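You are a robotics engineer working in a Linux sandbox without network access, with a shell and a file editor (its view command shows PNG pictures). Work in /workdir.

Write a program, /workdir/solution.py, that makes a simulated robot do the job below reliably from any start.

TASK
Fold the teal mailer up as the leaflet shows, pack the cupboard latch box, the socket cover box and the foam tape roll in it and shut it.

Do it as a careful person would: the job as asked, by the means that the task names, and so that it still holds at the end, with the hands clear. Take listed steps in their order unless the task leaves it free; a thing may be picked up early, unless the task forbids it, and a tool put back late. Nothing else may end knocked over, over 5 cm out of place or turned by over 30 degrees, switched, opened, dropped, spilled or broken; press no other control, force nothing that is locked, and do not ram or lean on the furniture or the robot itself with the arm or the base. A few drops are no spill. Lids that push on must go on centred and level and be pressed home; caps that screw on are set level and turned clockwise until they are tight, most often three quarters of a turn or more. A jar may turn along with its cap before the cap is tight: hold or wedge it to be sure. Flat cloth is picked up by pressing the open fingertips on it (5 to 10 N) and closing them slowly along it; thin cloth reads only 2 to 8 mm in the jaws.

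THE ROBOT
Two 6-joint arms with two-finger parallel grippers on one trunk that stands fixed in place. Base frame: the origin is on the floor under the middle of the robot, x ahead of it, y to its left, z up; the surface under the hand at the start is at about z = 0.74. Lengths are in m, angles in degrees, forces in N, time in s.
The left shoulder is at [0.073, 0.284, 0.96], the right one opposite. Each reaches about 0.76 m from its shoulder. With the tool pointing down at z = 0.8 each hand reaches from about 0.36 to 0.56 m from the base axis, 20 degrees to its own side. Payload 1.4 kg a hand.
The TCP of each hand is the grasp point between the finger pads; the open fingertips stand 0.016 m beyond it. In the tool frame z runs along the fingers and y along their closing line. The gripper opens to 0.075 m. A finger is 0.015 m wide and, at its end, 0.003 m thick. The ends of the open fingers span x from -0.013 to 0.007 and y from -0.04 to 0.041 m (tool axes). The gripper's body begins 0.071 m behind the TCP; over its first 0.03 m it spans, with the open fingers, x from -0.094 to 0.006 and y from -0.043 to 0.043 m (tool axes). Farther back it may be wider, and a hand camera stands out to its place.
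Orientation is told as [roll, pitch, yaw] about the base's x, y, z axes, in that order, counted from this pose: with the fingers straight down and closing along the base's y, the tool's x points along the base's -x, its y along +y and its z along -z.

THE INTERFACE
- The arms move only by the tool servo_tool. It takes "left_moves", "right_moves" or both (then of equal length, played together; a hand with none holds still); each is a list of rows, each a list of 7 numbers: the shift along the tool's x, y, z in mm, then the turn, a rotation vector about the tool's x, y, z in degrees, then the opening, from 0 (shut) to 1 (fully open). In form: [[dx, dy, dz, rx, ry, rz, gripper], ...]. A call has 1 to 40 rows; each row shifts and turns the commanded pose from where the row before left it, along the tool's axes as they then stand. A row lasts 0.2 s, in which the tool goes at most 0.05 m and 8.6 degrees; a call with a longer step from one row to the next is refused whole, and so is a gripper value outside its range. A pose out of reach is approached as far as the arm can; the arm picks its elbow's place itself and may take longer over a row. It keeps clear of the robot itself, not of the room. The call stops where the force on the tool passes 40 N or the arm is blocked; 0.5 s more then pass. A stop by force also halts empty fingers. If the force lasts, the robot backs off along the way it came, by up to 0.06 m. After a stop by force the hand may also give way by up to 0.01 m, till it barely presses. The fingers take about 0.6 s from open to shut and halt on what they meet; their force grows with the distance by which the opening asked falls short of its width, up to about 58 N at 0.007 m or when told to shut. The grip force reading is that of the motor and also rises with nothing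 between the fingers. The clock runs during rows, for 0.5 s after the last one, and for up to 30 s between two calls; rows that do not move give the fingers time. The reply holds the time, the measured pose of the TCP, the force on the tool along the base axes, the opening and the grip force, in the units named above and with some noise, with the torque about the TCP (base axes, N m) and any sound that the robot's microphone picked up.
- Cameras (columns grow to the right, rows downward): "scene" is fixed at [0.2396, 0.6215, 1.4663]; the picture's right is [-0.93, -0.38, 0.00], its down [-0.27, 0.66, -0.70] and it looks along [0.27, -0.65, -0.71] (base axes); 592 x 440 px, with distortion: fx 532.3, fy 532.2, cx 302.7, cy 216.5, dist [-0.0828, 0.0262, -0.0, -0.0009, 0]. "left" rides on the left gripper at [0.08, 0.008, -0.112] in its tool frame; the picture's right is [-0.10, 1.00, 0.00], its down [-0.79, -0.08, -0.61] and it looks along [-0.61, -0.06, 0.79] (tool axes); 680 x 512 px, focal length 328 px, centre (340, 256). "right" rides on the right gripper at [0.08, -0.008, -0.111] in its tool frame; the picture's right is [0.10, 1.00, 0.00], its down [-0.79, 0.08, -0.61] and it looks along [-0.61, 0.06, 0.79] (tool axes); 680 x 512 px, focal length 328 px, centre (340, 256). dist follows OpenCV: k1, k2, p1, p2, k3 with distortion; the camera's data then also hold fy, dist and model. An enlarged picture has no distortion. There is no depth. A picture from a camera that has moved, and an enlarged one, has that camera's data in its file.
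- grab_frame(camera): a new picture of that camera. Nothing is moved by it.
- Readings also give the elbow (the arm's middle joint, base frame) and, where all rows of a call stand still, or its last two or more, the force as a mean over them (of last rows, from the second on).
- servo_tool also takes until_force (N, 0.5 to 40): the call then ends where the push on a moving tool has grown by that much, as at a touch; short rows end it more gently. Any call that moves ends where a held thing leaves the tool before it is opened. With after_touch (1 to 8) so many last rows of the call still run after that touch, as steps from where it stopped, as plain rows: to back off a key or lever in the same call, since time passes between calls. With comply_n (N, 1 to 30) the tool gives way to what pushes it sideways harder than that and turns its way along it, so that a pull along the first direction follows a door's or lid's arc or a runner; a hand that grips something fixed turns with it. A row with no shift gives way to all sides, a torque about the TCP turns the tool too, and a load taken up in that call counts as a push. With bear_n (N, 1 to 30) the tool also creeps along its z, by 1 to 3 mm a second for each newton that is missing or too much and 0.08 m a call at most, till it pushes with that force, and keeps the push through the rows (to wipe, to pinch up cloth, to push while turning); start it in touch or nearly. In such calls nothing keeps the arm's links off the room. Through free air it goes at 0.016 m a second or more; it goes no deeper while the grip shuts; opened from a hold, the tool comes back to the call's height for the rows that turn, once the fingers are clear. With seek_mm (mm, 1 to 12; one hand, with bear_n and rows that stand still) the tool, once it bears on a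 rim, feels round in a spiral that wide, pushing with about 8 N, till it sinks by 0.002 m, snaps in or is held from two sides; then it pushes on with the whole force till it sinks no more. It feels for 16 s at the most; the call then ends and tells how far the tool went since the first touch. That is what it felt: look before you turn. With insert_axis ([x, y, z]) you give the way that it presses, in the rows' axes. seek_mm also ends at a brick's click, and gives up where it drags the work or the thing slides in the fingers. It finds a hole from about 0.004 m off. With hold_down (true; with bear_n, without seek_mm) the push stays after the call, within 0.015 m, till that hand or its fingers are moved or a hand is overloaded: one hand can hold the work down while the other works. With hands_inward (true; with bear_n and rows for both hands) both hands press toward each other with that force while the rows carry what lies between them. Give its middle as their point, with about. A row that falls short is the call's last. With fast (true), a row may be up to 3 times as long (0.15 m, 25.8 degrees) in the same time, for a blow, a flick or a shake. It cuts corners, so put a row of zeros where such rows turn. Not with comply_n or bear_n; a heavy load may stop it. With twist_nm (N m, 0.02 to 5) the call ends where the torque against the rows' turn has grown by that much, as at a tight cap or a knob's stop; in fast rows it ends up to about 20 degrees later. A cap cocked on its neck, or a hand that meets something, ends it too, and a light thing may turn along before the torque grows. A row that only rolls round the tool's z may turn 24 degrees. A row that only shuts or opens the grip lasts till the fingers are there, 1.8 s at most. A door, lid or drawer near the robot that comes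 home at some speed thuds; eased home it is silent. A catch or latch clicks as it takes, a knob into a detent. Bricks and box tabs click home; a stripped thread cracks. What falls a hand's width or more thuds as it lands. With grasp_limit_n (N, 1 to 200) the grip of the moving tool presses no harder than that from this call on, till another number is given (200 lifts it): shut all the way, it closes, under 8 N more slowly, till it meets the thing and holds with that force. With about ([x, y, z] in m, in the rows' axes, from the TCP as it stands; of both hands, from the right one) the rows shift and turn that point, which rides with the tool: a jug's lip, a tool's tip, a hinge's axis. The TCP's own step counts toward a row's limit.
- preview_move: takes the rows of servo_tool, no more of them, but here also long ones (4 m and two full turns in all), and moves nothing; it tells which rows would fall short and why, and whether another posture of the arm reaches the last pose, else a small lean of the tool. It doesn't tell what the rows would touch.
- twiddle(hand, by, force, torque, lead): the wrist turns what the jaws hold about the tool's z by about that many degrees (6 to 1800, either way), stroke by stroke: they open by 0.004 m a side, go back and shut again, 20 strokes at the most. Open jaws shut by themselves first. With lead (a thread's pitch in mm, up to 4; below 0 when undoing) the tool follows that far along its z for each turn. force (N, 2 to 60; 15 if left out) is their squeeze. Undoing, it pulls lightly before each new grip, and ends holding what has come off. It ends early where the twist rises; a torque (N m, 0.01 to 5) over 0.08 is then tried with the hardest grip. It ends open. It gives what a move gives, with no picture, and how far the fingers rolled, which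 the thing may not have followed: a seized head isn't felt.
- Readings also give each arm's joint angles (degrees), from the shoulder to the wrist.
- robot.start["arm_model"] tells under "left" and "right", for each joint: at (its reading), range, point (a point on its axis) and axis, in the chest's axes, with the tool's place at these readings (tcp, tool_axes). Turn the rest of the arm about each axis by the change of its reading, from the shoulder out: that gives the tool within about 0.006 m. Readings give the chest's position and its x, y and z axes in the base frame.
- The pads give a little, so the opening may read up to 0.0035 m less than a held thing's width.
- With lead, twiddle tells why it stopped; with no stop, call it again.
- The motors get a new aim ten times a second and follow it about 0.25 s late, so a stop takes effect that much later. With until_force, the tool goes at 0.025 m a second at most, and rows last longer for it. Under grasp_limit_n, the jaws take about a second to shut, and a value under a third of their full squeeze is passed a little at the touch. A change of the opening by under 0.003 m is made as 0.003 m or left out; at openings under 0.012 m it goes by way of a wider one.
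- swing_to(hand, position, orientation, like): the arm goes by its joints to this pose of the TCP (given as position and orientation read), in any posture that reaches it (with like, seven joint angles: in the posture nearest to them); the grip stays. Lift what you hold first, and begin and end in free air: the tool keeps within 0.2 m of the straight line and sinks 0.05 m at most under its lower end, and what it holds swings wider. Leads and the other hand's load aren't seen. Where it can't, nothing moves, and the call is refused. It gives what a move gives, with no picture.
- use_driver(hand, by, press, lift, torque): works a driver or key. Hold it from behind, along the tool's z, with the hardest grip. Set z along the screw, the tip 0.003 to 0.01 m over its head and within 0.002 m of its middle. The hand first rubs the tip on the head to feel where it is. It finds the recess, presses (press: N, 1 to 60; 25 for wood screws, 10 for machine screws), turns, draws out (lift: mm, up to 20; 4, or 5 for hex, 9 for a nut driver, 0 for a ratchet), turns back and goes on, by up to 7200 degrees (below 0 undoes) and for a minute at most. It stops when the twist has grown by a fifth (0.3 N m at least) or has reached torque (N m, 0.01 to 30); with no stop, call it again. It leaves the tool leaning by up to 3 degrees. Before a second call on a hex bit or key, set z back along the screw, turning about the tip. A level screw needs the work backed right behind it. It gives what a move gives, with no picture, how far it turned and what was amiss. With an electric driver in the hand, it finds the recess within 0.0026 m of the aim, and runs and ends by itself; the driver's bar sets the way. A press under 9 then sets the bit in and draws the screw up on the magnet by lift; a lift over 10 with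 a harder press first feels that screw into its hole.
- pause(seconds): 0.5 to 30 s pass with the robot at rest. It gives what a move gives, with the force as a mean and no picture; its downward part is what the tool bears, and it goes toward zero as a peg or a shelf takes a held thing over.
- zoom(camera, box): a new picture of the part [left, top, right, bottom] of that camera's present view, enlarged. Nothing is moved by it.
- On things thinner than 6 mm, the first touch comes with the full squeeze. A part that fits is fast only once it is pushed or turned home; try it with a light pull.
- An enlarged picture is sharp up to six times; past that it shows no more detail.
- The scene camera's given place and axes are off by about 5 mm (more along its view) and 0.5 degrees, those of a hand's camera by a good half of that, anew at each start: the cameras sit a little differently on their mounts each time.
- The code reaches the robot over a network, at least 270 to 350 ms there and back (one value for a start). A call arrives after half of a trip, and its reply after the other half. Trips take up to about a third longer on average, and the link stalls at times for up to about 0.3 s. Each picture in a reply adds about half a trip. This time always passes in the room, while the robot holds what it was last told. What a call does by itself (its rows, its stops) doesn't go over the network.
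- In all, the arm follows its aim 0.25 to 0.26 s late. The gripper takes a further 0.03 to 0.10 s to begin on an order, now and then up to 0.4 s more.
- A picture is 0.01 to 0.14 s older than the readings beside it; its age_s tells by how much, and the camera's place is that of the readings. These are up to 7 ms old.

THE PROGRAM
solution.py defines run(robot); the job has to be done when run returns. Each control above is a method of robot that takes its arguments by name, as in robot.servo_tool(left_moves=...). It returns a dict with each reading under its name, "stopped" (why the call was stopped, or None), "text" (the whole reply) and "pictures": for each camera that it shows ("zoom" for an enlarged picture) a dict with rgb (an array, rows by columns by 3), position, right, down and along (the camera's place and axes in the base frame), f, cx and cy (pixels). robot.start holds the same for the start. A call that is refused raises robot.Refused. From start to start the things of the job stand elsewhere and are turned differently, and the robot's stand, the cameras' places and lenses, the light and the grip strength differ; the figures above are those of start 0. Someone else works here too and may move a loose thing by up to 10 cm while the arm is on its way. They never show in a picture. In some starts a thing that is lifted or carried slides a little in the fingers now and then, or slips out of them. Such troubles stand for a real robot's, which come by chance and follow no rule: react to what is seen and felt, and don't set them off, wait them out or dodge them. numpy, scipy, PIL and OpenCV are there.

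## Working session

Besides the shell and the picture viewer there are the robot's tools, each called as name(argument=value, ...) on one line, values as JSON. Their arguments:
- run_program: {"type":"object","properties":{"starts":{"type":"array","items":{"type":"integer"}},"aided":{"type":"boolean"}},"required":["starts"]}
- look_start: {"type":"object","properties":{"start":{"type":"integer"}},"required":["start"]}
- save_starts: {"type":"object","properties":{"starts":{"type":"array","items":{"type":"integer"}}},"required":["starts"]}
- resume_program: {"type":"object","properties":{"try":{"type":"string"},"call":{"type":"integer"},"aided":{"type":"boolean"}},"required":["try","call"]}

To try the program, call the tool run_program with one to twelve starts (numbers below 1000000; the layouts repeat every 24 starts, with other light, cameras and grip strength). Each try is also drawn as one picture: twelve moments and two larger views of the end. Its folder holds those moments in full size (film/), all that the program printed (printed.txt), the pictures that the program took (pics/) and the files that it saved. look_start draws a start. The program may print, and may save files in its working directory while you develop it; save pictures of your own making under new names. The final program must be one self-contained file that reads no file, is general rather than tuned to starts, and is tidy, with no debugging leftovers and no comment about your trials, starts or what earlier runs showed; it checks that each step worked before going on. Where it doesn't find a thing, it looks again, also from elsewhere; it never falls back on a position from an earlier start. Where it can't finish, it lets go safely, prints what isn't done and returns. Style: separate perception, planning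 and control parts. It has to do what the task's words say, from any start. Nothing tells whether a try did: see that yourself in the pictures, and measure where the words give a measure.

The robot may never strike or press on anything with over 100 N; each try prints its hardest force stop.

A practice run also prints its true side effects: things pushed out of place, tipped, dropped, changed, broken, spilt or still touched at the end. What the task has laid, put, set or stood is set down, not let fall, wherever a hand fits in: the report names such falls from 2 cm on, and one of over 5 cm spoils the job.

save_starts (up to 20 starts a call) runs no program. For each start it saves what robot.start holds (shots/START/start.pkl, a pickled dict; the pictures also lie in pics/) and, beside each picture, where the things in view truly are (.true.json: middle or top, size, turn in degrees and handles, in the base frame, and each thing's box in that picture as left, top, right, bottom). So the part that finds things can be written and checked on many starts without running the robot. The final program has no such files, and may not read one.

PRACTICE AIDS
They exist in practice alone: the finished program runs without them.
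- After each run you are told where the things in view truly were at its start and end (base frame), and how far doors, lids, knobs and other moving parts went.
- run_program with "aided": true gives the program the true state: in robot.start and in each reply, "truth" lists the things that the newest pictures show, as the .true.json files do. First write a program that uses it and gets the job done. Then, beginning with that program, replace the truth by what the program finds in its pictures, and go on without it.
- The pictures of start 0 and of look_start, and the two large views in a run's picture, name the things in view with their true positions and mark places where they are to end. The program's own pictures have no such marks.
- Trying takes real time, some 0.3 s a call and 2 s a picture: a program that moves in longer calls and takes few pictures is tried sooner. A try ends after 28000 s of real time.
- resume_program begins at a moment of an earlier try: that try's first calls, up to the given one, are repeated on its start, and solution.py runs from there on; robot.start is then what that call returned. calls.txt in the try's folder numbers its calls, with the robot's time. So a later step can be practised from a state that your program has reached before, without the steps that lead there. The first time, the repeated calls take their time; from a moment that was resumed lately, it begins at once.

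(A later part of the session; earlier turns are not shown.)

```bash
cd /workdir && cat src/see.py
```

```text
# ======================================================================= perception: pictures

SHRINK = 4  # areas are compared on pictures this much smaller


def tealness(colour):
    """Over 0.15 on the mailer's card, about 0 on grey, below 0 on wood."""
    red, green, blue = np.moveaxis(colour, -1, 0)
    mean = (green + blue) / 2
    return (mean - red - 3 * np.maximum(0, blue - 1.2 * green - 4)) / (mean + red + 25)


def camera_frame(picture):
    return pose(orthonormal([picture["right"], picture["down"], picture["along"]]), 1000 * np.array(picture["position"]))


def nudged(frame, change):
    """A frame shifted, and turned about its own origin, along the base axes."""
    return pose(twist(change)[:3, :3] @ frame[:3, :3], frame[:3, 3] + change[:3])


class View:
    """A picture with its camera's pose, the doubt about that (mm, degrees) and the robot's parts in the way."""

    def __init__(self, picture, frame, doubt, parts):
        self.frame, self.doubt = frame, np.repeat(doubt, 3).astype(float)
        self.focal, self.centre = picture["f"], np.array([picture["cx"], picture["cy"]]) - 0.5
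        rgb = np.ascontiguousarray(picture["rgb"])
        if np.any(picture.get("dist", 0)):
            matrix = np.array([[self.focal, 0, self.centre[0]], [0, self.focal, self.centre[1]], [0, 0, 1]])
            rgb = cv2.undistort(rgb, matrix, np.array(picture["dist"], float))
        self.colour = cv2.GaussianBlur(rgb.astype(np.float32), (0, 0), 0.7)
        self.size = np.array(rgb.shape[1::-1])
        self.small = cv2.resize(self.colour[:self.size[1] // SHRINK * SHRINK, :self.size[0] // SHRINK * SHRINK],
                                tuple(self.size // SHRINK), interpolation=cv2.INTER_AREA)
        self.robot_depth = np.full(self.small.shape[:2], 1e4, np.float32)
        for part in parts:
            pixels, depth = self.project(part)
            if depth.max() > 15:
                mask = cv2.dilate(self.fill([cv2.convexHull(np.float32(pixels[depth > 15]))[:, 0]]), np.ones((3, 3)))
                self.robot_depth[mask > 0] = np.minimum(self.robot_depth[mask > 0], depth.mean())
        teal = tealness(self.small)
        self.card = np.where(teal > 0, np.clip((teal - 0.08) / 0.07, -0.5, 1), np.clip(teal / 0.08 - 0.5, -1, 0))
        self.card[(self.robot_depth < 1e4) & (self.card < 0)] = 0

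    def moved(self, change):
        other = copy.copy(self)
        other.frame = nudged(self.frame, change)
        return other

    def project(self, points):
        local = (points - self.frame[:3, 3]) @ self.frame[:3, :3]
        return local[..., :2] / np.maximum(local[..., 2:], 4) * self.focal + self.centre, local[..., 2]

    def fill(self, outlines):
        """Small mask of outlines given in pixels."""
        mask = np.zeros(self.small.shape[:2], np.uint8)
        for outline in outlines:
            cv2.fillPoly(mask, [np.int32(((outline + 0.5) / SHRINK - 0.5) * 16)], 1, shift=4)
        return mask

    def shows(self, pixels, depth):
        """Whether points lie in the picture and before the robot."""
        inside = (depth > 25) & np.all((pixels > 4) & (pixels < self.size - 5), -1)
        columns, rows = np.moveaxis(np.where(inside[..., None], pixels / SHRINK, 0).astype(int), -1, 0)
        return inside & (depth < self.robot_depth[rows, columns] - 20)

    def sample(self, pixels):
        return cv2.remap(self.colour, np.float32(pixels), None, cv2.INTER_LINEAR, borderMode=cv2.BORDER_REPLICATE)


def climb(score, start, steps, rounds=3):
    """Pattern search for a maximum; the steps are halved each round."""
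    best, value = np.array(start, float), score(np.array(start, float))
    for halvings in range(rounds):
        moves = [sign * move / 2 ** halvings for move in np.diag(steps) for sign in (1, -1)]
        for _ in range(12):
            before = value
            for move in moves:
                tried = score(best + move)
                if tried > value:
                    best, value = best + move, tried
            if value == before:
                break
    return best, value


# ======================================================================= perception: the mailer


class Outline:
    """Points along the panels' borders on the flat blank."""

    SPACING = 5.0

    def __init__(self):
        rows = []
        for index, panel in enumerate(PANELS.values()):
            corners = np.array(panel[3], float)
            sense = np.sign(cv2.contourArea(np.float32(corners), oriented=True))
            for a, b in zip(corners, np.roll(corners, -1, 0)):
                count = max(1, round(np.linalg.norm(b - a) / self.SPACING))
                out = sense * unit([b[1] - a[1], a[0] - b[0]])
                rows += [(index, *(a + (b - a) * (k + 0.5) / count), *out) for k in range(count)]
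        rows = np.array(rows)
        self.panel, self.points, self.out = rows[:, 0].astype(int), rows[:, 1:3], np.pad(rows[:, 3:], ((0, 0), (0, 1)))
        beyond = chart_at(CHART, *(self.points + 1.6 * rows[:, 3:]).T)
        child, parent = np.maximum(beyond, self.panel), np.minimum(beyond, self.panel)
        self.hinge = np.where([PARENTS[c] == p for c, p in zip(child, parent)], child, 0)
        self.starts = np.flatnonzero(np.diff(self.panel)) + 1

    def placed(self, mailer, heights):
        frames = mailer.frames[self.panel]
        return rotated(frames, np.c_[self.points, heights]) + frames[:, :3, 3]


OUTLINE = Outline()


def silhouette(mailer, view):
    pixels, _ = view.project(OUTLINE.placed(mailer, np.full(len(OUTLINE.panel), CARD / 2)))
    return view.fill(np.split(pixels, OUTLINE.starts))


def area_score(mailer, view):
    """Teal minus other pixels under the mailer's silhouette."""
    return float((silhouette(mailer, view) * view.card).sum()) * SHRINK ** 2


def hidden_by(mailer, eye, points):
    """Whether a panel stands between the eye and each point."""
    start, ends = mailer.in_panels(eye[None]), mailer.in_panels(points)
    rays = ends - start
    share = (CARD / 2 - start[..., 2]) / (rays[..., 2] + 1e-9)
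    hits = start + share[..., None] * rays
    before = (share > 0) & (np.abs(ends[..., 2] - CARD / 2) > CARD / 2 + 0.3) & (share < 1)
    return (before & (chart_at(CHART, hits[..., 0], hits[..., 1]) == np.arange(len(PANELS))[:, None])).any(0)


class Edges:
    """The borders of a mailer that a view should show, and the nearest teal edges within reach pixels of them."""

    def __init__(self, mailer, view, reach):
        eye = view.frame[:3, 3]
        heights = mailer.in_panels(eye[None])[OUTLINE.panel, 0, 2] - CARD / 2
        points = OUTLINE.placed(mailer, np.where(heights > 0, CARD, 0))
        pixels, depth = view.project(points)
        sharp = (OUTLINE.hinge == 0) | (np.abs(mailer.values[OUTLINE.hinge + 2]) > 35)
        index = np.flatnonzero(sharp & view.shows(pixels, depth) & (np.abs(heights) > 0.16 * np.linalg.norm(points - eye, axis=1)))
        index = index[~hidden_by(mailer, eye, points[index])]
        self.panel, self.crease = OUTLINE.panel[index], OUTLINE.hinge[index] > 0
        self.points, self.pixels, self.depth = points[index], pixels[index], depth[index]
        frames = mailer.frames[self.panel, :3, :3]
        out = rotated(frames, OUTLINE.out[index])
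        along = view.project(self.points + np.cross(out, frames[:, :, 2]))[0] - self.pixels
        self.lengths = np.linalg.norm(along, axis=1) + 1e-9
        self.normals = along[:, ::-1] * (1, -1) / self.lengths[:, None]
        self.normals *= np.sign(((view.project(self.points + out)[0] - self.pixels) * self.normals).sum(1))[:, None]
        self.offsets, self.strength = self.search(view, reach) if len(index) else (np.zeros(0), np.zeros(0))

    def search(self, view, reach):
        steps = np.arange(-reach - 3.0, reach + 4)
        profile = view.sample(self.pixels[:, None] + self.normals[:, None] * steps[:, None])
        slope = np.linalg.norm(profile[:, 2:] - profile[:, :-2], axis=2)
        before, here, after, inner = slope[:, 1:-3], slope[:, 2:-2], slope[:, 3:-1], profile[:, :-6]
        strength = np.minimum(here / (0.22 * np.linalg.norm(inner, axis=2) + 6), 1)
        strength *= (here >= before) & (here >= after) & (tealness(inner) > 0.1)
        rows, best = np.arange(len(profile)), (strength * (1 - 0.5 * np.abs(steps[3:-3]) / reach)).argmax(1)
        before, here, after = before[rows, best], here[rows, best], after[rows, best]
        fraction = np.clip(0.5 * (before - after) / np.minimum(before - 2 * here + after, -1e-3), -0.5, 0.5)
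        return steps[3 + best] + fraction, strength[rows, best]

    def score(self):
        """Pixels of border that lie on an edge, less those that do not."""
        return float((np.minimum(self.lengths, 2.5) * (self.strength - np.where(self.crease, 0.25, 0.5))).sum()) * Outline.SPACING

    def gradients(self, mailer, view):
        """How far each border point moves along its normal with the mailer's values and the camera's pose."""
        slant = -((self.pixels - view.centre) * self.normals).sum(1) / view.focal
        pull = (np.c_[self.normals, slant] * (view.focal / self.depth)[:, None]) @ view.frame[:3, :3].T
        axes = rotated(mailer.frames, HINGE_AXES)
        axes[0] = (0, 0, 1)
        hinges = rotated(mailer.frames, HINGE_POINTS) + mailer.frames[:, :3, 3]
        turning = (np.cross(self.points, pull) @ axes.T - pull @ np.cross(axes, hinges).T) * CARRIED_BY[self.panel]
        return (np.c_[pull[:, :2], np.radians(turning)],
                -np.c_[pull, np.radians(np.cross(self.points - view.frame[:3, 3], pull))])


class Fit:
    """The mailer and the cameras, drawn from a guess onto the edges that the views show."""

    def __init__(self, views, guess, doubt, start=None, reaches=(16, 10, 6, 4, 3, 3)):
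        size = len(guess.values)
        prior = np.r_[guess.values, np.zeros(6 * len(views))]
        stiffness = np.concatenate([doubt, *(view.doubt for view in views)]) ** -2.0
        state = np.r_[(start or guess).values, prior[size:]]
        for reach in reaches:
            self.mailer = Mailer(state[:size])
            self.views = [view.moved(change) for view, change in zip(views, state[size:].reshape(-1, 6))]
            self.edges = [Edges(self.mailer, view, reach) for view in self.views]
            blocks, offsets, weights = [], [], []
            for number, (view, edges) in enumerate(zip(self.views, self.edges)):
                block = np.zeros((len(edges.points), len(state)))
                block[:, :size], block[:, size + 6 * number:size + 6 * number + 6] = edges.gradients(self.mailer, view)
                noise = 0.7 + np.where(edges.crease, 1.5, 0.4) * view.focal / edges.depth + 0.1 * reach
                blocks.append(block)
                offsets.append(edges.offsets)
                weights.append((edges.strength > 0.4) * edges.strength / noise ** 2 / 3)
            jacobian, offsets, weights = np.vstack(blocks), np.concatenate(offsets), np.concatenate(weights)
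            step = np.zeros(len(state))
            for scale in (1.0, 0.4, 0.3):
                robust = weights / (1 + ((offsets - jacobian @ step) / (scale * reach)) ** 2) ** 2
                information = jacobian.T @ (jacobian * robust[:, None]) + np.diag(stiffness)
                step = np.linalg.solve(information, jacobian.T @ (robust * offsets) + stiffness * (prior - state))
            state = state + step
        self.mailer, self.covariance = Mailer(state[:size]), np.linalg.inv(information)
        self.doubt = np.sqrt(np.diag(self.covariance)[:size])
        self.surprise = float((stiffness * (state - prior) ** 2).sum())

    def hits(self, key=None):
        """How many points of the cut borders (of one panel) lie on edges, and how many should."""
        found = np.concatenate([(edges.strength > 0.5)[~edges.crease & (edges.panel == PANEL[key] if key else True)]
                                for edges in self.edges])
        return int(found.sum()), len(found)


def agreement(mailer, views):
    return sum(area_score(mailer, view) / 6 + Edges(mailer, view, 3).score() for view in views)


def place_by_area(views, guess, wide):
    """The guess, shifted and turned so that it covers the most teal."""
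    def score(place):
        mailer = Mailer(np.r_[place, guess.values[3:]])
        return sum(area_score(mailer, view) for view in views)

    starts = guess.values[:3] + (lattice((-120, 120, 9), (-120, 120, 9), (-45, 45, 7)) if wide else np.zeros((1, 3)))
    place, _ = max((climb(score, start, (10, 10, 4)) for start in sorted(starts, key=score)[-3:]), key=lambda peak: peak[1])
    return Mailer(np.r_[place, guess.values[3:]])


def settle(views, guess, doubt, spans):
    """A fit in which the folds with a span have been searched all over it."""
    fit = Fit(views, guess, doubt, reaches=(16, 10, 6, 4))
    mailer = fit.mailer
    for key in list(spans) * min(2, len(spans)):
        angles = np.r_[mailer[key], np.linspace(*spans[key], 22)]
        mailer = max((mailer.but({key: angle}) for angle in angles), key=lambda tried: agreement(tried, fit.views))
    return Fit(views, guess, doubt, mailer, reaches=(10, 6, 4, 3, 3))


def track(views, guess, doubt, spans):
    """The mailer as these views show it, or None if they leave it in doubt."""
    fits = []
    for wide in (None, False, True):
        fits.append(settle(views, guess if wide is None else place_by_area(views, guess, wide), doubt, spans))
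        best = max(fits, key=lambda fit: agreement(fit.mailer, fit.views))
        found, expected = best.hits()
        if found > 0.75 * expected or (wide is not None and found > 0.6 * expected):
            sure = np.all(best.doubt[:3] < (2, 2, 1)) and all(best.doubt[Mailer.KEYS[key]] < 5 for key in spans)
            return best if sure else None
    return None


CELL, PLAN_RIGHT, PLAN_SHAPE = 4.0, -700.0, (225, 350)  # plans of the table: rows run along x, columns along y


def plan_points(height):
    x, y = CELL * np.indices(PLAN_SHAPE)
    return np.dstack([x, y + PLAN_RIGHT, np.full_like(x, TABLE_Z + height)])


def table_picture(views, measure, height=0.0):
    """For each view, the plan of a measure of colour at a height over the table."""
    points, plans = plan_points(height), []
    for view in views:
        pixels, depth = view.project(points)
        plans.append(np.where(view.shows(pixels, depth), measure(view.sample(pixels)), np.nan))
    return np.array(plans)


def merged(plans):
    return np.nansum(plans, 0) / np.maximum(1, np.isfinite(plans).sum(0))


def best_match(plan, outlines, yaws):
    """(score, x, y, yaw) of the place at which a flat shape covers most of a plan."""
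    half = int(max(np.abs(outline).max() for outline in outlines) * 1.2 / CELL) + 2
    padded, best = np.pad(np.float32(plan), half), []
    for yaw in yaws:
        stencil = np.zeros((2 * half + 1,) * 2, np.float32)
        for outline in outlines:
            cv2.fillPoly(stencil, [np.int32(16 * ((outline @ turn("z", yaw)[:2, :2].T)[:, ::-1] / CELL + half))], 1, shift=4)
        _, score, _, (column, row) = cv2.minMaxLoc(cv2.matchTemplate(padded, stencil, cv2.TM_CCORR))
        best.append((score / stencil.sum(), row * CELL, column * CELL + PLAN_RIGHT, yaw))
    return max(best)


def find_blank(views):
    """The flat blank, wherever it lies in these views, or None."""
    plans = table_picture(views, lambda colour: np.clip((tealness(colour) - 0.03) / 0.12, -1, 1))
    score, *place = best_match(merged(plans), [np.array(panel[3]) for panel in PANELS.values()], range(-180, 180, 5))
    return Mailer(place) if score > 0.35 else None


FLAT_DOUBT = np.r_[10, 10, 5, np.full(len(PANELS) - 1, 0.01)]


def locate_camera(view, blank):
    """Pose of a poorly known camera from its view of the flat blank, with its covariance; None if unsure."""
    across = view.frame[:3, :2]
    turns = max((np.r_[0, 0, 0, across @ pair] for pair in lattice((-15, 15, 11), (-15, 15, 11))),
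                key=lambda change: area_score(blank, view.moved(change)))
    view = view.moved(climb(lambda change: area_score(blank, view.moved(change)), turns, (8, 8, 8, 2, 2, 2), 2)[0])
    view.doubt = np.repeat((30.0, 6.0), 3)
    fit = Fit([view], blank, FLAT_DOUBT / 1000, reaches=(20, 14, 10, 6, 4, 3, 3))
    found, expected = fit.hits()
    return (fit.views[0].frame, fit.covariance[-6:, -6:]) if found > max(40, 0.6 * expected) else None


def calibrate(shots, blank):
    """The blank's true place, each camera's errors (joint offsets, shift of its arm, mount), and each shot's misfit.

    A shot is: camera, its pose for given offsets and shift, its pose and covariance as located against the blank.
    """
    cameras = sorted({shot[0] for shot in shots})
    floor = np.diag(np.repeat((0.7, 0.17), 3) ** 2)
    weights = [np.linalg.cholesky(np.linalg.inv(shot[3] + floor)).T for shot in shots]
    doubt = np.concatenate([(30, 30, 3)] + [np.repeat((0.6, 3, 4, 6, 0.5) if name == "scene" else (0.6, 3, 4, 2.5, 0.25), 3)
                                            for name in cameras])

    def unpack(values):
        errors = {name: (part[:6], part[6:9], twist(part[9:])) for name, part in zip(cameras, values[3:].reshape(-1, 15))}
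        return on_table(*(blank.values[:3] + values[:3])), errors

    def misfits(values):
        place, errors = unpack(values)
        rows = []
        for (name, pose_for, located, _), weight in zip(shots, weights):
            seen, read = place @ inverse(blank.place) @ located, pose_for(*errors[name][:2]) @ errors[name][2]
            rows.append(weight @ np.r_[seen[:3, 3] - read[:3, 3], rotation_vector(seen[:3, :3] @ read[:3, :3].T)])
        return np.array(rows)

    def residuals(values):
        rows = misfits(values)
        return np.r_[(rows / (1 + (rows ** 2).mean(1, keepdims=True) / 2) ** 0.35).ravel(), values / doubt]

    values = least_squares(residuals, np.zeros(len(doubt)), x_scale=doubt, max_nfev=25).x
    return (*unpack(values), np.sqrt((misfits(values) ** 2).mean(1)))


# ======================================================================= perception: the things and the table


def yellowness(colour):
    return (colour[..., 0] - colour[..., 2]) / (colour[..., 0] + colour[..., 2] + 20)


def likeness(item, colour):
    """+1 on the thing's colour, -1 on wood and card, 0 on white, grey and black."""
    red, green, blue = np.moveaxis(colour, -1, 0)
    top = np.maximum(np.maximum(red, green), blue) + 20
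    warmth = (1.5 * (red - green) - 0.5 * (red - blue)) / top
    yellow = (green - blue) / np.maximum(red - blue, 10)
    measure = {"orange": np.minimum((warmth - 0.17) / 0.06, (yellow - 0.2) / 0.06),
               "red": np.minimum((warmth - 0.22) / 0.08, (0.24 - yellow) / 0.06),
               "blue": ((blue - green) / top - 0.1) / 0.06}[item.colour]
    ground = np.clip(np.maximum(yellowness(colour) - 0.06, tealness(colour) - 0.05) / 0.1, 0, 1)
    return np.clip(measure, -ground, 1)


def find_item(item, views, where, level=0.0):
    """Place of a thing that lies at a level over the table within a mask of the plan, or None."""
    plans = np.maximum(0, table_picture(views, lambda colour: likeness(item, colour), level + item.size[2]))
    plans -= np.maximum(0, [cv2.blur(np.nan_to_num(plan), (61, 61)) - 0.1 for plan in plans]) * 2
    plan = np.nansum(plans, 0) / np.sqrt(np.maximum(1, np.isfinite(plans).sum(0)))
    score, *place = best_match(plan * where, [item.top], [0] if item.round else range(0, 180, 10))
    return shifted(on_table(*place), (0, 0, level)) if score > 0.27 else None


def fit_item(item, view, place):
    """A thing's place, sharpened in a near view."""
    colours = likeness(item, view.small) * (view.robot_depth == 1e4)

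    def moved(values):
        return place @ pose(turn("z", values[2]), (*values[:2], 0))

    def outline(values):
        pixels = cv2.convexHull(np.float32(view.project(apply(moved(values), item.hull))[0]))[:, 0]
        return view.fill([pixels])

    best, _ = climb(lambda values: (outline(values) * colours).sum(), (0, 0, 0), (4, 4, 0 if item.round else 4), 4)
    return moved(best)


def plan_cells(points):
    """Rows and columns of the plan for points of the base frame."""
    return (np.clip(points[..., 0] / CELL + 0.5, 0, PLAN_SHAPE[0] - 1).astype(int),
            np.clip((points[..., 1] - PLAN_RIGHT) / CELL + 0.5, 0, PLAN_SHAPE[1] - 1).astype(int))


def disc(radius):
    return cv2.getStructuringElement(cv2.MORPH_ELLIPSE, (2 * round(radius / CELL) + 1,) * 2)


def distances(mask):
    """Plan of the distance from a mask."""
    return CELL * np.minimum(200, cv2.distanceTransform(np.uint8(~mask), cv2.DIST_L2, 3))


class Table:
    """The table top: its front edge and sides, and where the leaflet stands on it."""

    def __init__(self, views, blank):
        x, y, _ = np.moveaxis(plan_points(0), -1, 0)
        from_card = distances(chart_at(CHART, *np.moveaxis(apply(inverse(blank.place), plan_points(0))[..., :2], -1, 0)) >= 0)
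        plans = table_picture(views, yellowness)
        usual = [np.nanpercentile(np.r_[plan[(15 < from_card) & (from_card < 70)], 0.25], 60) for plan in plans]
        woody = merged(np.clip(plans / np.clip(usual, 0.12, 0.45)[:, None, None], 0, 1.1))
        wood = cv2.morphologyEx(np.uint8(woody > 0.64), cv2.MORPH_OPEN, disc(16)) > 0
        if (wood & (from_card < 90)).sum() < 500:
            raise Trouble("the table top is not to be made out")
        self.front = float(np.percentile(np.where(wood, x, 400).min(0)[np.abs(y[0]) < 420], 30))
        band = (self.front + 40 < x[:, 0]) & (x[:, 0] < self.front + 300)
        self.right, self.left = np.median((y * wood)[band].min(1)), np.median((y * wood)[band].max(1))
        foreign = (woody < 0.45) & np.isfinite(plans).any(0) & (from_card > 12) & (x > 540) & (self.right + 50 < y) & (y < self.left - 50)
        self.leaflet = distances(foreign & (distances(cv2.morphologyEx(np.uint8(foreign), cv2.MORPH_OPEN, disc(45)) > 0) < 25))

    def margin(self, points):
        """How far points are inside the table's edges."""
        return np.minimum(points[..., 0] - self.front, np.minimum(self.left - points[..., 1], points[..., 1] - self.right))

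    def leaflet_distance(self, points):
        """Distances from the leaflet, which leans back from its foot."""
        return self.leaflet[plan_cells(points)] + 0.4 * np.maximum(0, points[..., 2] - TABLE_Z)
```

```bash
cd /workdir && cat src/plan.py; cat runs/056_start0/log.txt
```

```text
# ======================================================================= planning: postures and routes

STAND_FRONT = 165.0  # the robot's own stand reaches nearly this far forward
MIRROR = np.diag([1.0, -1.0, 1.0, 1.0])
SIGHT_ORIGIN = np.array([80.0, 0.0, -112.0])  # a hand's camera, in its tool frame
SIGHT_LINE = unit([-0.33, 0.0, 0.94])         # the middle of what the fingers leave of its view


class Waypoint(NamedTuple):
    """A tool pose, the force with which the fingertips are to push there, and the opening (None: as it is)."""

    tool: np.ndarray
    push: tuple = (0, 0, 0)
    opening: float = None


def lean(yaw=0.0, roll=0.0, pitch=0.0):
    """Fingers down and turned by yaw; then roll > 0 points them toward +Y, pitch > 0 toward +X."""
    return turn("y", -pitch) @ turn("x", roll) @ turn("z", yaw) @ FINGERS_DOWN


def fingertip(point, rotation, across=0.0, along=0.0):
    """Tool pose that puts the fingertips (or a spot that far off them along the tool's y and x) at a point."""
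    return pose(rotation, np.asarray(point, float) - rotation @ [along, across, TIP])


def backed(tool, distance):
    return tool @ pose(None, (0, 0, -distance))


def for_hand(hand, tool):
    """A pose written for the left hand, mirrored for the right one."""
    return tool if hand == "left" else MIRROR @ tool @ MIRROR


def standby(hand):
    return for_hand(hand, pose(lean(), (345, 310, 930)))


def posture_for(arm, goal, slack=3.0):
    """Joint angles that reach a pose with some slack to the limits and clear of the stand, or None."""
    kinematics = arm.kinematics
    wrist = apply(goal, (-44, 0, -150)) - kinematics.points[0]
    corners = apply(goal, [(95, 0, -111), (6, 45, -90), (6, -45, -90), (-94, 45, -90), (-94, -45, -90), (-44, 0, -190)])
    if np.linalg.norm(wrist) > 590 or np.any((corners[:, 0] < STAND_FRONT) & (corners[:, 2] < 900)):
        return None
    guess = np.array([np.degrees(np.arctan2(wrist[1], wrist[0])) * kinematics.axes[0, 2], 30, 90, 55, 90, 0])
    seen = kinematics.forward(guess)[:3, :3].T @ goal[:3, 0]
    sense = kinematics.axes[5] @ kinematics.tool[:3, 2]
    guess[5] = np.clip(sense * np.degrees(np.arctan2(seen[1], seen[0])), -110, 110)
    angles, miss = kinematics.solve(goal, guess)
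    room = np.minimum(angles - arm.offsets - kinematics.limits[:, 0], kinematics.limits[:, 1] - angles + arm.offsets)
    return angles if miss < 0.5 and room.min() > slack and 25 < angles[2] < 165 - 2 * slack else None


class Room:
    """What the arms have to keep clear of."""

    def __init__(self):
        self.mailer = None
        self.table = None

    def spare(self, arm, angles, other_arm):
        """By how much an arm in this posture is farther than it has to be from everything."""
        tool, joints, _ = arm.kinematics.chain(angles)
        points = np.vstack(hand_parts(tool, arm.opening) + link_parts(joints)[1:] + [apply(tool, arm.load)])
        spares = [points[:, 2].min() - TABLE_Z - 30, np.maximum(points[:, 0] - STAND_FRONT, points[:, 2] - 900).min(),
                  other_arm.query(points, distance_upper_bound=100)[0].min() - 35]
        if self.mailer:
            spares.append(self.mailer.distance(points) - 14)
        if self.table:
            spares.append(self.table.leaflet_distance(points).min() - 15)
        return min(spares)


def plan_route(arm, end, room, other_arm):
    """Postures that lead to another one by way of the lifts that keep the arm clearest."""
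    start, forward = arm.posture + arm.offsets, arm.kinematics.forward

    def lifts(angles):
        tool = forward(angles)
        raised = [backed(tool, 50), shifted(tool, (0, 0, 80)), shifted(backed(tool, 50), (0, 60 * SIDES[arm.hand], 70))]
        return [[]] + [[arm.kinematics.solve(goal, angles)[0]] for goal in raised]

    def spread(stops):
        return np.vstack([np.linspace(a, b, int(np.abs(b - a).max() / 5.5) + 2)[1:] for a, b in zip(stops, stops[1:])])

    def intrusion(postures):
        spares = np.array([room.spare(arm, angles, other_arm) for angles in postures])
        steps = np.arange(len(spares))
        allowed = np.minimum(0, np.minimum(at_start + 3 * steps, at_end + 3 * steps[::-1]) - 1)
        return (np.minimum(0, spares - allowed) ** 2).sum()

    at_start, at_end = room.spare(arm, start, other_arm), room.spare(arm, end, other_arm)
    routes = [spread([start, end])]
    costs = [intrusion(routes[0])]
    if costs[0] > 4:
        middles, leaving, arriving = ([], [posture_for(arm, standby(arm.hand))]), lifts(start), lifts(end)
        for route in sorted((spread([start, *a, *b, *c, end]) for a in leaving for b in middles for c in arriving), key=len):
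            routes.append(route)
            costs.append(intrusion(route))
            if costs[-1] <= 4:
                break
    return routes[int(np.argmin(costs))]


def viewpoints(arm, target, room, other_arm, distances, spare=15.0):
    """Postures from which the hand's camera has a point in view."""
    found = []
    for yaw, roll, pitch in lattice((-120, 40, 5), (-54, 18, 5), (-15, 30, 4)):
        for distance in distances:
            rotation = for_hand(arm.hand, pose(lean(yaw, roll, pitch)))[:3, :3]
            angles = posture_for(arm, pose(rotation, target - rotation @ (SIGHT_ORIGIN + distance * SIGHT_LINE)), 8)
            if angles is not None and room.spare(arm, angles, other_arm) > spare:
                found.append(angles)
    return found


def varied_tour(postures, start, count):
    """So many postures that differ most from each other, in a short order."""
    postures, chosen = np.array(postures), [0]
    while len(chosen) < min(count, len(postures)):
        apart = np.linalg.norm((postures[:, None] - postures[chosen]) * (2, 2, 1, 1, 1, 0.5), axis=2)
        chosen.append(int(apart.min(1).argmax()))
    tour = [start]
    while chosen:
        nearest = min(chosen, key=lambda index: np.abs(postures[index] - tour[-1]).max())
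        chosen.remove(nearest)
        tour.append(postures[nearest])
    return tour[1:]


# ======================================================================= planning: grasps

GRASP_HEIGHT = 6.0  # of the fingertips over the bottom of a thing


def grasps(item, loose):
    """Tool poses on a thing, in its own frame, the squarest first; loose ones lean and leave it askew in the hand."""
    found = []
    for yaw in range(0, 360, 30) if item.round else (0, 180):
        for pitch, skew, roll, shift in lattice((0, 36, 5), (-20, 20, 5), (-6, 6, 3), (0, 18, 2)) if loose else [(0, 0, 0, 0)]:
            if not (item.round and (skew or shift)):
                tool = fingertip((-shift, 0, GRASP_HEIGHT + abs(roll) / 2 + pitch / 12), turn("z", skew) @ lean(0, roll, pitch))
                found.append((pitch + 1.5 * abs(skew) + 3 * abs(roll) + shift, pose(turn("z", yaw)) @ tool))
    return [tool for _, tool in sorted(found, key=lambda pair: pair[0])]


def can_grasp(arm, tool):
    return all(posture_for(arm, goal) is not None for goal in (tool, backed(tool, 70)))


def choose_grasp(arm, item, place, others, loose):
    """The squarest grasp that the arm reaches with its open fingers clear of the other things, or None."""
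    for grasp in grasps(item, loose):
        fingers = np.vstack(hand_parts(place @ grasp, OPEN)[:2])
        if all(thing.distance(fingers) > 6 for thing in others) and can_grasp(arm, place @ grasp):
            return grasp
    return None


def out_of_the_way(arm, item, others):
    return np.abs(apply(item.place, item.hull)[:, 1]).min() > 420 and choose_grasp(arm, item, item.place, others, False) is not None


def parking_place(arm, item, grasp, others, room):
    """A free place far to the arm's side, where the thing can be set down with this grasp and taken up squarely."""
    spots = lattice((265, 535, 19), (385, 565, 13), (-180, 150, 12))
    for x, y, yaw in sorted(spots, key=lambda spot: max(485 - spot[1], (spot[1] - 485) / 5) + 0.15 * abs(spot[0] - 380) + 40 * abs(cos_sin(spot[2])[1])):
        place = on_table(x, y * SIDES[arm.hand], yaw)
        hull = apply(place, item.hull)
        if (room.table.margin(hull).min() > 22 and room.mailer.distance(hull) > 20 and all(thing.distance(hull) > 45 for thing in others)
                and can_grasp(arm, place @ grasp) and choose_grasp(arm, item, place, others, False) is not None):
            return place
    raise Trouble(f"there is no room to set the {item.name} aside")
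0 == 0 find the mailer
94 CK 1 51
94 blank err [0.3, -0.6, -0.0]
94 == 1 find the things
120 CK 2 65
120 == 2 set the things aside
123 sight v31 socket True [ 512. -331.] 68 err [1. 1.] -1 z 0.748
128   grip right 50.5
138 sight v32 socket True [ 471. -489.] 1 err [ 0. -4.] 0 z 0.748
144 sight v33 cupboa True [350. 234.] 130 err [-3.  2.] 1 z 0.749
149   grip left 47.5
159 sight v34 cupboa True [387. 444.] 176 err [-5.  4.] -3 z 0.749
160 CK 3 87
160 == 3 lay the blank sideways
164 look#0 n91 l3 0.1s [ 329. -142.    7.] 
172   ~ 93 stopped in row 7 (left hand): the force on the tool passed its limit at 40 N (the readings are from after the stop); the commanded pose is now the measured one
172 TROUBLE 93 a move was stopped: stopped in row 7 (left hand): the force on the tool passed its limit at 40 N (the readings are from after the stop); the commanded pose is now the measured one
178 look#1 n98 l3 0.1s [ 328. -142.    7.] 
189 look#2 n102 l2 0.1s [ 295. -184.   28.] 
207 look#3 n107 r2 0.1s [ 347. -151.   54.] 
215 look#4 n111 r2 0.1s [ 365. -131.   64.] 
226 look#5 n115 r2 0.1s [404. -23.  87.] 
228 CK 4 116
228 == 4 raise the front wall
236 look#6 n119 l1 0.0s [403. -23.  87.] 
241   lag 121 l at [12. 25.  2.] short by [-6. -6.  4.]
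243 look#7 n123 r1 0.0s [404. -23.  87.] 
253 look#8 n128 r2 0.2s [405. -23.  87.] front=8
276 look#9 n135 r2 0.2s [405. -22.  87.] front=77
278 CK 5 136
278 == 5 raise the back wall
286 look#10 n140 r1 0.0s [405. -22.  87.] 
294 look#11 n144 l1 0.0s [400. -22.  87.] 
306 look#12 n149 l2 0.5s [402. -21.  87.] back=-0 lid=9
317   lag 151 l at [34. 10. 55.] short by [  2.  -1. -13.]
327 look#13 n156 l3 1.9s [406. -22.  87.] back=56 lid=7 flap=-1
331 CK 6 157
331 == 6 set both walls upright
359 look#14 n167 l3 0.8s [406. -36.  87.] back=83 front=78 lid=10
382 look#15 n175 r3 0.9s [406. -18.  87.] back=83 front=84 lid=10
385 CK 7 176
385 DONE
```

```bash
cd /workdir && cat runs/056_start9/log.txt; echo; cat runs/056_start17/log.txt
```

```text
0 == 0 find the mailer
104 CK 1 51
104 blank err [-0.1, 2.4, 0.1]
104 == 1 find the things
130 CK 2 65
130 == 2 set the things aside
132 sight v31 cupboa True [391. 417.] 23 err [-3.  6.] 2 z 0.749
137   grip left 47.6
145 sight v32 cupboa True [384. 489.] -2 err [-5.  6.] 0 z 0.749
149 sight v33 socket True [ 624. -297.] 113 err [ 6. -2.] 1 z 0.748
157 sight v34 socket True [ 621. -293.] 110 err [3. 2.] -2 z 0.748
162   grip right 51.1
164   lag 82 r at [ 179. -229.   49.] short by [3. 2. 9.]
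175 sight v35 socket True [ 390. -490.] 2 err [-1. -2.] 0 z 0.748
178 sight v36 foam t True [ 291. -254.] 0 err [-2.  1.] 0 z 0.748
183   grip right 50.8
193 sight v37 foam t True [ 510. -491.] 0 err [ 6. -3.] 0 z 0.748
195 CK 3 98
195 == 3 lay the blank sideways
203 look#0 n103 l3 0.1s [436. -70.   1.] 
209   ~ 105 stopped in row 7 (right hand): the force on the tool passed its limit at 40 N (the readings are from after the stop); the commanded pose is now the measured one
209 TROUBLE 105 a move was stopped: stopped in row 7 (right hand): the force on the tool passed its limit at 40 N (the readings are from after the stop); the commanded pose is now the measured one
214 look#1 n110 l3 0.1s [436. -70.   1.] 
220   ~ 112 stopped in row 7 (right hand): the force on the tool passed its limit at 40 N (the readings are from after the stop); the commanded pose is now the measured one
220 TROUBLE 112 a move was stopped: stopped in row 7 (right hand): the force on the tool passed its limit at 40 N (the readings are from after the stop); the commanded pose is now the measured one
224 look#2 n117 l3 0.1s [436. -71.   1.] 
236 look#3 n121 r2 0.1s [388. -36. -28.] 
245   ~ 123 stopped in row 7 (right hand): the force on the tool passed its limit at 40 N (the readings are from after the stop); the commanded pose is now the measured one
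245 TROUBLE 123 a move was stopped: stopped in row 7 (right hand): the force on the tool passed its limit at 40 N (the readings are from after the stop); the commanded pose is now the measured one
253 look#4 n128 l3 0.1s [387. -34. -28.] 
266 look#5 n132 r2 0.1s [431. -43. -36.] 
281 look#6 n136 r2 0.1s [407.  28. -65.] 
297 look#7 n141 l2 0.1s [414.  60. -78.] 
300 CK 4 142
300 == 4 raise the front wall
305 look#8 n145 r1 0.1s [414.  61. -78.] 
311   lag 147 r at [ 12. -25.   2.] short by [-4. 10.  3.]
313 look#9 n149 l1 0.0s [411.  61. -78.] 
317   ~ 151 stopped in row 7 (right hand): the force on the tool passed its limit at 40 N (the readings are from after the stop); the commanded pose is now the measured one
317 TROUBLE 151 a move was stopped: stopped in row 7 (right hand): the force on the tool passed its limit at 40 N (the readings are from after the stop); the commanded pose is now the measured one
325   lag 155 r at [ 60. -52. 105.] short by [-4.  6. 10.]
327   lag 156 r at [ 348. -144.  174.] short by [ 1.  8. -6.]
327 look#10 n159 l3 0.2s [413.  59. -78.] front=0
331   lag 160 r at [ 60. -52. 105.] short by [-7.  5.  7.]
331 look#11 n161 r1 0.0s [414.  61. -78.] 
334   lag 162 r at [ 12. -25.  15.] short by [-11.   8.   7.]
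337   lag 163 r at [ 12. -25.   2.] short by [-15.  16.   7.]
339 look#12 n165 l1 0.0s [412.  62. -78.]  ERR x=-4
346   lag 167 r at [ 13. -23.   2.] short by [-9. 13.  4.]
350   lag 168 r at [ 13. -23.   2.] short by [-13.  13.   2.]
350 look#13 n170 l2 0.1s [414.  64. -78.] front=13 ERR y=4
372 look#14 n177 l2 0.1s [415.  62. -78.] front=74
374 CK 5 178
374 == 5 raise the back wall
378   lag 179 r at [ 60. -52. 105.] short by [-4.  5. 11.]
382 look#15 n182 l1 0.0s [414.  63. -78.] 
388   grip left 2.9
394 look#16 n189 l2 0.1s [409.  25. -92.] 
397 look#17 n192 l2 0.1s [409.  24. -92.] 
405   lag 195 r at [290. -10.  64.] short by [-10.   4.  -8.]
405 look#18 n196 r1 0.1s [408.  23. -92.] 
407   lag 197 r at [290. -10.  14.] short by [-12.   6.  -8.]
414   lag 198 r at [238. -10. 117.] short by [23.  5. -1.]
417   lag 199 r at [322. -10.  30.] short by [-11.   8.  -9.]
417 look#19 n201 r2 0.6s [408.  23. -92.] back=0 lid=-0
421   lag 202 r at [290.   2.  64.] short by [-10.   7.  -6.]
421 look#20 n203 r1 0.0s [407.  24. -92.] 
423   lag 204 r at [290.   2.  14.] short by [-11.   5. -10.]
434   lag 206 r at [322.   2.  30.] short by [-12.   7. -10.]
434 look#21 n208 r2 0.4s [408.  23. -92.] back=-0 lid=4
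436   lag 209 r at [320. -10.  30.] short by [-10.  10.  -7.]
445   lag 210 r at [ 34. -10.  55.] short by [-6.  9.  5.]
454   lag 212 r at [105. -10.  45.] short by [-11.   6.   2.]
454 look#22 n214 r2 0.7s [409.  22. -92.] back=-0 lid=4 flap=0
460   lag 215 r at [320. -10.  30.] short by [-11.   7. -11.]
468   lag 216 r at [ 34. -10.  55.] short by [-6.  9.  5.]
478   lag 218 r at [105. -10.  45.] short by [-10.   7.   2.]
478 look#23 n220 r2 0.6s [409.  22. -92.] back=-0 lid=4 flap=0
483   lag 221 r at [320. -10.  30.] short by [-10.   7. -11.]
492   lag 222 r at [ 34. -10.  55.] short by [-6.  8.  6.]
501   lag 224 r at [105. -10.  45.] short by [-10.   7.   2.]
501 look#24 n226 r2 0.5s [409.  22. -92.] back=-0 lid=4 flap=0
506   lag 227 r at [320. -10.  30.] short by [-10.   7. -10.]
515   lag 228 r at [ 34. -10.  55.] short by [-5.  8.  6.]
524   lag 230 r at [105. -10.  45.] short by [-10.   6.   2.]
524 look#25 n232 r2 0.4s [409.  22. -92.] back=-0 lid=4 flap=0
529   lag 233 r at [320. -10.  30.] short by [ -9.   7. -11.]
538   lag 234 r at [ 34. -10.  55.] short by [-5.  8.  5.]
548   lag 236 r at [105. -10.  45.] short by [-10.   7.   2.]
548 look#26 n238 r2 0.5s [409.  22. -92.] back=-0 lid=4 flap=0
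553   lag 239 r at [320. -10.  30.] short by [-10.   6. -10.]
562   lag 240 r at [ 34. -10.  55.] short by [-5.  7.  4.]
571   lag 242 r at [105. -10.  45.] short by [-10.   7.   2.]
571 look#27 n244 r2 0.5s [409.  22. -92.] back=-0 lid=4 flap=0
571 TROUBLE 244 could not raise the back wall
571 FAILED in 5 

0 == 0 find the mailer
92 CK 1 46
92 blank err [0.5, -0.1, -0.1]
92 == 1 find the things
118 CK 2 60
118 == 2 set the things aside
122 sight v28 foam t True [ 526. -408.] 0 err [ 1. -2.] 0 z 0.748
127   grip right 50.8
136 sight v29 foam t True [ 382. -489.] 0 err [-2. -1.] 0 z 0.748
140 sight v30 socket True [ 228. -323.] 81 err [-2.  2.] 1 z 0.748
144   grip right 50.4
155 sight v31 socket True [ 263. -490.] 2 err [-4.  0.] 2 z 0.748
158 sight v32 cupboa True [441. 299.] 160 err [-0.  1.] -4 z 0.749
163   grip left 47.9
171 sight v33 cupboa True [382. 492.] -176 err [-3.  6.] 1 z 0.749
173 CK 3 91
173 == 3 lay the blank sideways
180 look#0 n96 l3 0.2s [ 454.  -10. -145.] 
190 look#1 n100 r2 0.1s [ 444.   76. -173.] 
198 look#2 n104 r2 0.1s [431. 140. 171.] 
209 look#3 n108 r2 0.1s [373. 165. 144.] 
225 look#4 n113 l2 0.1s [381.  82. 112.] 
237 look#5 n118 r2 0.1s [371.  99. 108.] 
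251 look#6 n123 l2 0.1s [371.  96. 106.] 
264 look#7 n127 l2 0.1s [374.  40.  97.] 
267 CK 4 128
267 == 4 raise the front wall
270 look#8 n130 l1 0.0s [374.  36.  96.] 
277 look#9 n134 r1 0.0s [373.  36.  97.] 
288 look#10 n139 r2 0.2s [374.  36.  97.] front=8
310 look#11 n146 r2 0.1s [374.  38.  97.] front=76
312 CK 5 147
312 == 5 raise the back wall
316   lag 148 l at [ 60.  52. 105.] short by [ 12.  11. -18.]
321 look#12 n151 r1 0.1s [374.  38.  97.] 
326   grip right 2.4
333 look#13 n158 r2 0.1s [381. -25.  93.] 
335 look#14 n161 r2 0.1s [379. -25.  93.] 
343   lag 164 l at [290.  10.  64.] short by [13. 16. -6.]
343 look#15 n165 l1 0.0s [378. -25.  93.] 
345   lag 166 l at [290.  10.  14.] short by [19. 21. -7.]
352   lag 167 l at [238.  10. 117.] short by [ 36.  13. -14.]
356   lag 168 l at [322.  10.  30.] short by [17. 19. -1.]
356 look#16 n170 l2 0.5s [377. -25.  93.] back=0 lid=-0
359   lag 171 l at [290.  -2.  64.] short by [15. 15. -4.]
359 look#17 n173 l2 0.1s [379. -25.  93.] 
362   lag 174 l at [290.  -2.  14.] short by [19. 21. -8.]
369   lag 175 l at [238.  -2. 117.] short by [ 37.  12. -14.]
372   lag 176 l at [322.  -2.  30.] short by [19. 18. -3.]
372 look#18 n178 l2 0.3s [378. -25.  93.] back=0 lid=-0
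376   lag 179 l at [290. -14.  64.] short by [15. 16. -5.]
376 look#19 n181 l2 0.1s [379. -25.  93.] 
378   lag 182 l at [290. -14.  14.] short by [19. 21. -9.]
385   lag 183 l at [238. -14. 117.] short by [ 37.  12. -15.]
389   lag 184 l at [322. -14.  30.] short by [19. 19. -4.]
389 look#20 n186 l2 0.4s [378. -24.  93.] back=0 lid=0
392   lag 187 l at [290.  10.  64.] short by [15. 16. -3.]
392 look#21 n189 l2 0.1s [379. -25.  93.] 
395   lag 190 l at [290.  10.  14.] short by [20. 21. -6.]
402   lag 191 l at [238.  10. 117.] short by [ 36.  13. -13.]
405   lag 192 l at [322.  10.  30.] short by [18. 19. -1.]
405 look#22 n194 l2 0.3s [378. -25.  93.] back=0 lid=0
409   lag 195 l at [290.  -2.  64.] short by [15. 16. -4.]
409 look#23 n197 l2 0.1s [379. -25.  93.] 
411   lag 198 l at [290.  -2.  14.] short by [20. 22. -8.]
418   lag 199 l at [238.  -2. 117.] short by [ 37.  13. -14.]
422   lag 200 l at [322.  -2.  30.] short by [18. 19. -2.]
422 look#24 n202 l2 0.5s [378. -24.  93.] back=-0 lid=0
425   lag 203 l at [290. -14.  64.] short by [14. 16. -4.]
425 look#25 n205 l2 0.1s [379. -24.  93.] 
428   lag 206 l at [290. -14.  14.] short by [20. 22. -8.]
435   lag 207 l at [238. -14. 117.] short by [ 37.  13. -14.]
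438   lag 208 l at [322. -14.  30.] short by [18. 19. -3.]
438 look#26 n210 l2 0.5s [378. -24.  93.] back=-0 lid=0
442   lag 211 l at [290.  10.  64.] short by [15. 17. -2.]
442 look#27 n213 l2 0.1s [379. -25.  93.] 
445   lag 214 l at [290.  10.  14.] short by [20. 22. -6.]
452   lag 215 l at [238.  10. 117.] short by [ 36.  13. -13.]
455   lag 216 l at [322.  10.  30.] short by [18. 20. -1.]
455 look#28 n218 l2 0.3s [378. -24.  93.] back=0 lid=0
459   lag 219 l at [290.  -2.  64.] short by [14. 17. -4.]
459 look#29 n221 l2 0.1s [379. -25.  93.] 
461   lag 222 l at [290.  -2.  14.] short by [20. 21. -7.]
468   lag 223 l at [238.  -2. 117.] short by [ 36.  14. -14.]
472   lag 224 l at [322.  -2.  30.] short by [19. 19. -3.]
472 look#30 n226 l2 0.3s [378. -24.  93.] back=0 lid=0
472 TROUBLE 226 could not raise the back wall
472 FAILED in 5 
```

```bash
cd /workdir && sed -n '128,152p' runs/056_start17/calls.txt | cut -c1-400; echo; sed -n '91,95p' runs/056_start0/calls.txt | cut -c1-900; cat src/push.py | sed -n '1,144p'
```

```text
128 266.8 s pause
129 270.1 s servo_tool
130 270.4 s grab_frame
131 272.5 s servo_tool
132 275.1 s servo_tool
133 277.3 s servo_tool
134 277.6 s grab_frame
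135 279.4 s servo_tool
136 284.2 s servo_tool
137 287.6 s servo_tool
138 287.9 s grab_frame
139 288.4 s zoom
140 289.7 s servo_tool
141 294.5 s servo_tool
142 299.9 s servo_tool
143 306.8 s pause
144 310.2 s servo_tool
145 310.5 s grab_frame
146 310.9 s zoom
147 312.5 s pause
148 315.7 s servo_tool
149 318.6 s servo_tool
150 320.8 s servo_tool
151 321.1 s grab_frame
152 323.1 s servo_tool

91 165.7 s grab_frame
92 169.9 s servo_tool
93 172.0 s servo_tool
94 173.8 s servo_tool
95 177.8 s servo_tool


# ======================================================================= planning: pushing the flat blank
# Points of the table's plane are complex numbers here.

FRICTION_CENTRE, FRICTION_RADIUS = 57.0, 150.0
RUN_UP = 22.0
FROM_BLANK = cv2.distanceTransform(np.uint8(CHART < 0), cv2.DIST_L2, 3)
RIM = OUTLINE.points[OUTLINE.hinge == 0][::5] @ (1, 1j)


def spin(vectors, angle):
    return vectors * np.exp(1j * np.radians(angle))


def spatial(points, height=TABLE_Z):
    return np.stack(np.broadcast_arrays(np.real(points), np.imag(points), height), -1)


def push_menu():
    """Pushes on the blank's edges: point, inward normal, and the pole and angle of the turn that follows."""
    spots = [(-126.5 + 1j * y, 1) for y in (30, 80)] + [(LID_END + 1j * y, -1) for y in (5, 42)]
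    spots += [(x + 1j * y, -1j) for x, y in ((-90, 141), (85, 141), (2, 244), (188, 146), (260, 77.5))]
    spots += [(sign * x + 1j * y, -sign) for sign in (1, -1) for x, y in ((51, 185), (49, 224))]
    spots += [(np.conj(point), np.conj(normal)) for point, normal in spots]
    menu = []
    for point, normal in spots:
        for force in spin(normal, np.array([-18, 0, 18])):
            rate = (np.conj(point - FRICTION_CENTRE) * force).imag / FRICTION_RADIUS ** 2 + 1e-7
            pole = FRICTION_CENTRE + 1j * force / rate
            menu += [(point, normal, pole, np.degrees(np.sign(rate) * length / abs(point - pole)))
                     for length in (25, 50, 85, 130, 185) if length < 100 or abs(rate) > 0.003]
    point, normal, pole, angle = np.array(menu).T
    return point, normal, pole, angle.real


PUSH_POINT, PUSH_NORMAL, PUSH_POLE, PUSH_ANGLE = push_menu()


def off_sideways(centres, yaws, table):
    """Under 1 where the blank lies with its lid to one side so that the hands can raise its front wall."""
    side, nearest = np.sign(wrap(yaws)), max(370, table.front + 65)
    return np.max([np.abs(wrap(yaws) * side - 88) / 14, np.abs(centres.imag * side + 20) / 65,
                   np.abs(2 * centres.real - nearest - 450) / (450 - nearest)], 0)


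class PushPlanner:
    """The cheapest series of fingertip pushes that lays the blank sideways, by value iteration over its places."""

    ORIGIN, STEP, SHAPE = np.array([250, -260, -180]), np.array([20, 20, 7.5]), (17, 27, 48)

    def __init__(self, arms, table, items):
        self.arms, self.table, self.items = arms, table, items
        x, y, yaws = (self.ORIGIN + self.STEP * np.indices(self.SHAPE).reshape(3, -1).T).T
        centres = x + 1j * y
        self.open_ground = (self.table.margin(plan_points(0)) > 15) & (plan_points(0)[..., 0] > STAND_FRONT + 68)
        for item in items:
            self.open_ground &= np.any(np.abs(apply(inverse(item.place), plan_points(0))) > item.size / 2 + 38, -1)
        self.risks = self.risk(centres, yaws, np.vstack([apply(item.place, item.hull) for item in items])[:, :2] @ (1, 1j))
        starts, ends, prices = [], [], []
        for first in range(0, len(yaws), 1000):
            rows, _, price, centre, yaw = self.outcomes(centres[first:first + 1000], yaws[first:first + 1000])
            starts.append(rows + first)
            ends.append(self.cell(centre, yaw))
            prices.append(price)
        starts, ends, prices = map(np.concatenate, (starts, ends, prices))
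        movable, firsts = np.unique(starts, return_index=True)
        arrived = (off_sideways(centres, yaws, table) < 1) & (self.risks < 1)
        self.values = np.where(arrived, 0, 30.0)
        for _ in range(16):
            values = np.full(len(yaws), 30.0)
            values[movable] = np.minimum(30, np.minimum.reduceat(prices + self.values[ends], firsts))
            self.values = gaussian_filter(np.where(arrived, 0, values).reshape(self.SHAPE), (0.45, 0.45, 0.7),
                                          mode=("nearest", "nearest", "wrap")).ravel()

    def risk(self, centres, yaws, obstacles):
        """The price, in pushes, of lying near the things, the leaflet or the table's edge."""
        local = spin(obstacles - centres[:, None], -yaws[:, None])
        things = chart_at(FROM_BLANK, local.real, local.imag).min(1)
        leaflet = self.table.leaflet_distance(spatial(centres[:, None] + spin(RIM, yaws[:, None]))).min(1)
        weight = (centres + spin(FRICTION_CENTRE, yaws)).real
        return (np.maximum(0, 40 - things) ** 2 / 200 + np.maximum(0, 40 - leaflet) ** 2 / 120
                + np.maximum(0, max(self.table.front + 65, 300) - weight) ** 2 / 150 + np.maximum(0, 310 - centres.real) ** 2 / 800)

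    def coordinates(self, centres, yaws):
        return (np.stack([centres.real, centres.imag, wrap(yaws)], -1) - self.ORIGIN) / self.STEP

    def cell(self, centres, yaws):
        indices = np.round(self.coordinates(centres, yaws)).astype(int).T
        return np.ravel_multi_index(indices, self.SHAPE, mode=("clip", "clip", "wrap"))

    def within_reach(self, hand, fingers, ways):
        """A fingertip that slides straight away from its shoulder digs into the table."""
        out = fingers - self.arms[hand].kinematics.points[0, :2] @ (1, 1j)
        return ((np.abs(np.abs(out) - 360) < 120) & ((ways * np.conj(out)).real < 0.8 * np.abs(out) * np.abs(ways))
                & self.open_ground[plan_cells(spatial(fingers))] & (fingers.imag * SIDES[hand] > -130))

    def outcomes(self, centres, yaws):
        """The possible pushes from these places: which place, which push, its price, and the place that it leads to."""
        run_ups = centres[:, None] + spin(PUSH_POINT - RUN_UP * PUSH_NORMAL, yaws[:, None])
        near = [self.within_reach(hand, run_ups, spin(PUSH_NORMAL, yaws[:, None])) for hand in HANDS]
        rows, pushes = np.nonzero(near[0] | near[1])
        point, pole, angle = PUSH_POINT[pushes], PUSH_POLE[pushes], PUSH_ANGLE[pushes]
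        poles = centres[rows] + spin(pole, yaws[rows])
        usable, price = [reach[rows, pushes] for reach in near], 1 + np.abs(angle) / 80
        for share in (1 / 3, 2 / 3, 1):
            yaw = yaws[rows] + share * angle
            centre, lever = poles - spin(pole, yaw), spin(point - pole, yaw)
            usable = [so_far & self.within_reach(hand, poles + lever, 1j * angle * lever) for hand, so_far in zip(HANDS, usable)]
            price = price + self.risks[self.cell(centre, yaw)] / 2
        price += np.maximum(0, np.maximum(np.abs(centre.imag) - 240, np.abs(centre.real - 410) - 150)) / 4
        keep = usable[0] | usable[1]
        return rows[keep], pushes[keep], price[keep], centre[keep], yaw[keep]

    def path(self, hand, place, push):
        """Waypoints in the base frame for one push, from over its run-up to over its end; None if out of reach."""
        point, normal = PUSH_POINT[push], PUSH_NORMAL[push]
        stages = [place @ about(spatial(PUSH_POLE[push], 0), "z", angle) for angle in np.linspace(0, PUSH_ANGLE[push], 7)]
        spots = [(stages[0], RUN_UP, height) for height in (50, 8, 0)] + [(stage, 4, 0) for stage in stages]
        spots += [(stages[-1], 12, 0), (stages[-1], 12, 50)]
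        for slant in (0, 45, -45, 90, -90):
            rotation = lean(np.degrees(np.angle(normal)) + 180 + slant)
            tools = [stage @ fingertip(spatial(point - off * normal, height), rotation) for stage, off, height in spots]
            swept = np.vstack([part for tool in tools for part in hand_parts(tool, 0)])
            if swept[:, 0].min() < STAND_FRONT + 8 or any(item.distance(swept) < 18 for item in self.items):
                continue
            postures = [posture_for(self.arms[hand], tools[index], 5) for index in (0, 2, 6, 9, 11)]
            if all(angles is not None for angles in postures) and np.ptp([angles[5] for angles in postures]) < 150:
                return [Waypoint(tool, (0, 0, -3 * (height == 0)), 0) for tool, (_, _, height) in zip(tools, spots)]
        return None

    def next_push(self, place):
        """Hand, waypoints and the blank's expected place."""
        centre, yaw = place[:2, 3] @ (1, 1j), heading(place)
        _, pushes, price, centres, yaws = self.outcomes(np.array([centre]), np.array([yaw]))
        values = np.pad(self.values.reshape(self.SHAPE), ((0, 0), (0, 0), (0, 1)), mode="wrap")
        for choice in np.argsort(price + map_coordinates(values, self.coordinates(centres, yaws).T, order=1, mode="nearest")):
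            way = spin(PUSH_NORMAL[pushes[choice]], yaw)
            finger = centre + spin(PUSH_POINT[pushes[choice]], yaw) - RUN_UP * way
            for hand in sorted(HANDS, key=lambda hand: -SIDES[hand] * finger.imag):
                path = self.within_reach(hand, finger, way) and self.path(hand, place, pushes[choice])
                if path:
                    return hand, path, on_table(centres[choice].real, centres[choice].imag, yaws[choice])
        raise Trouble("no edge of the blank is within reach")
```

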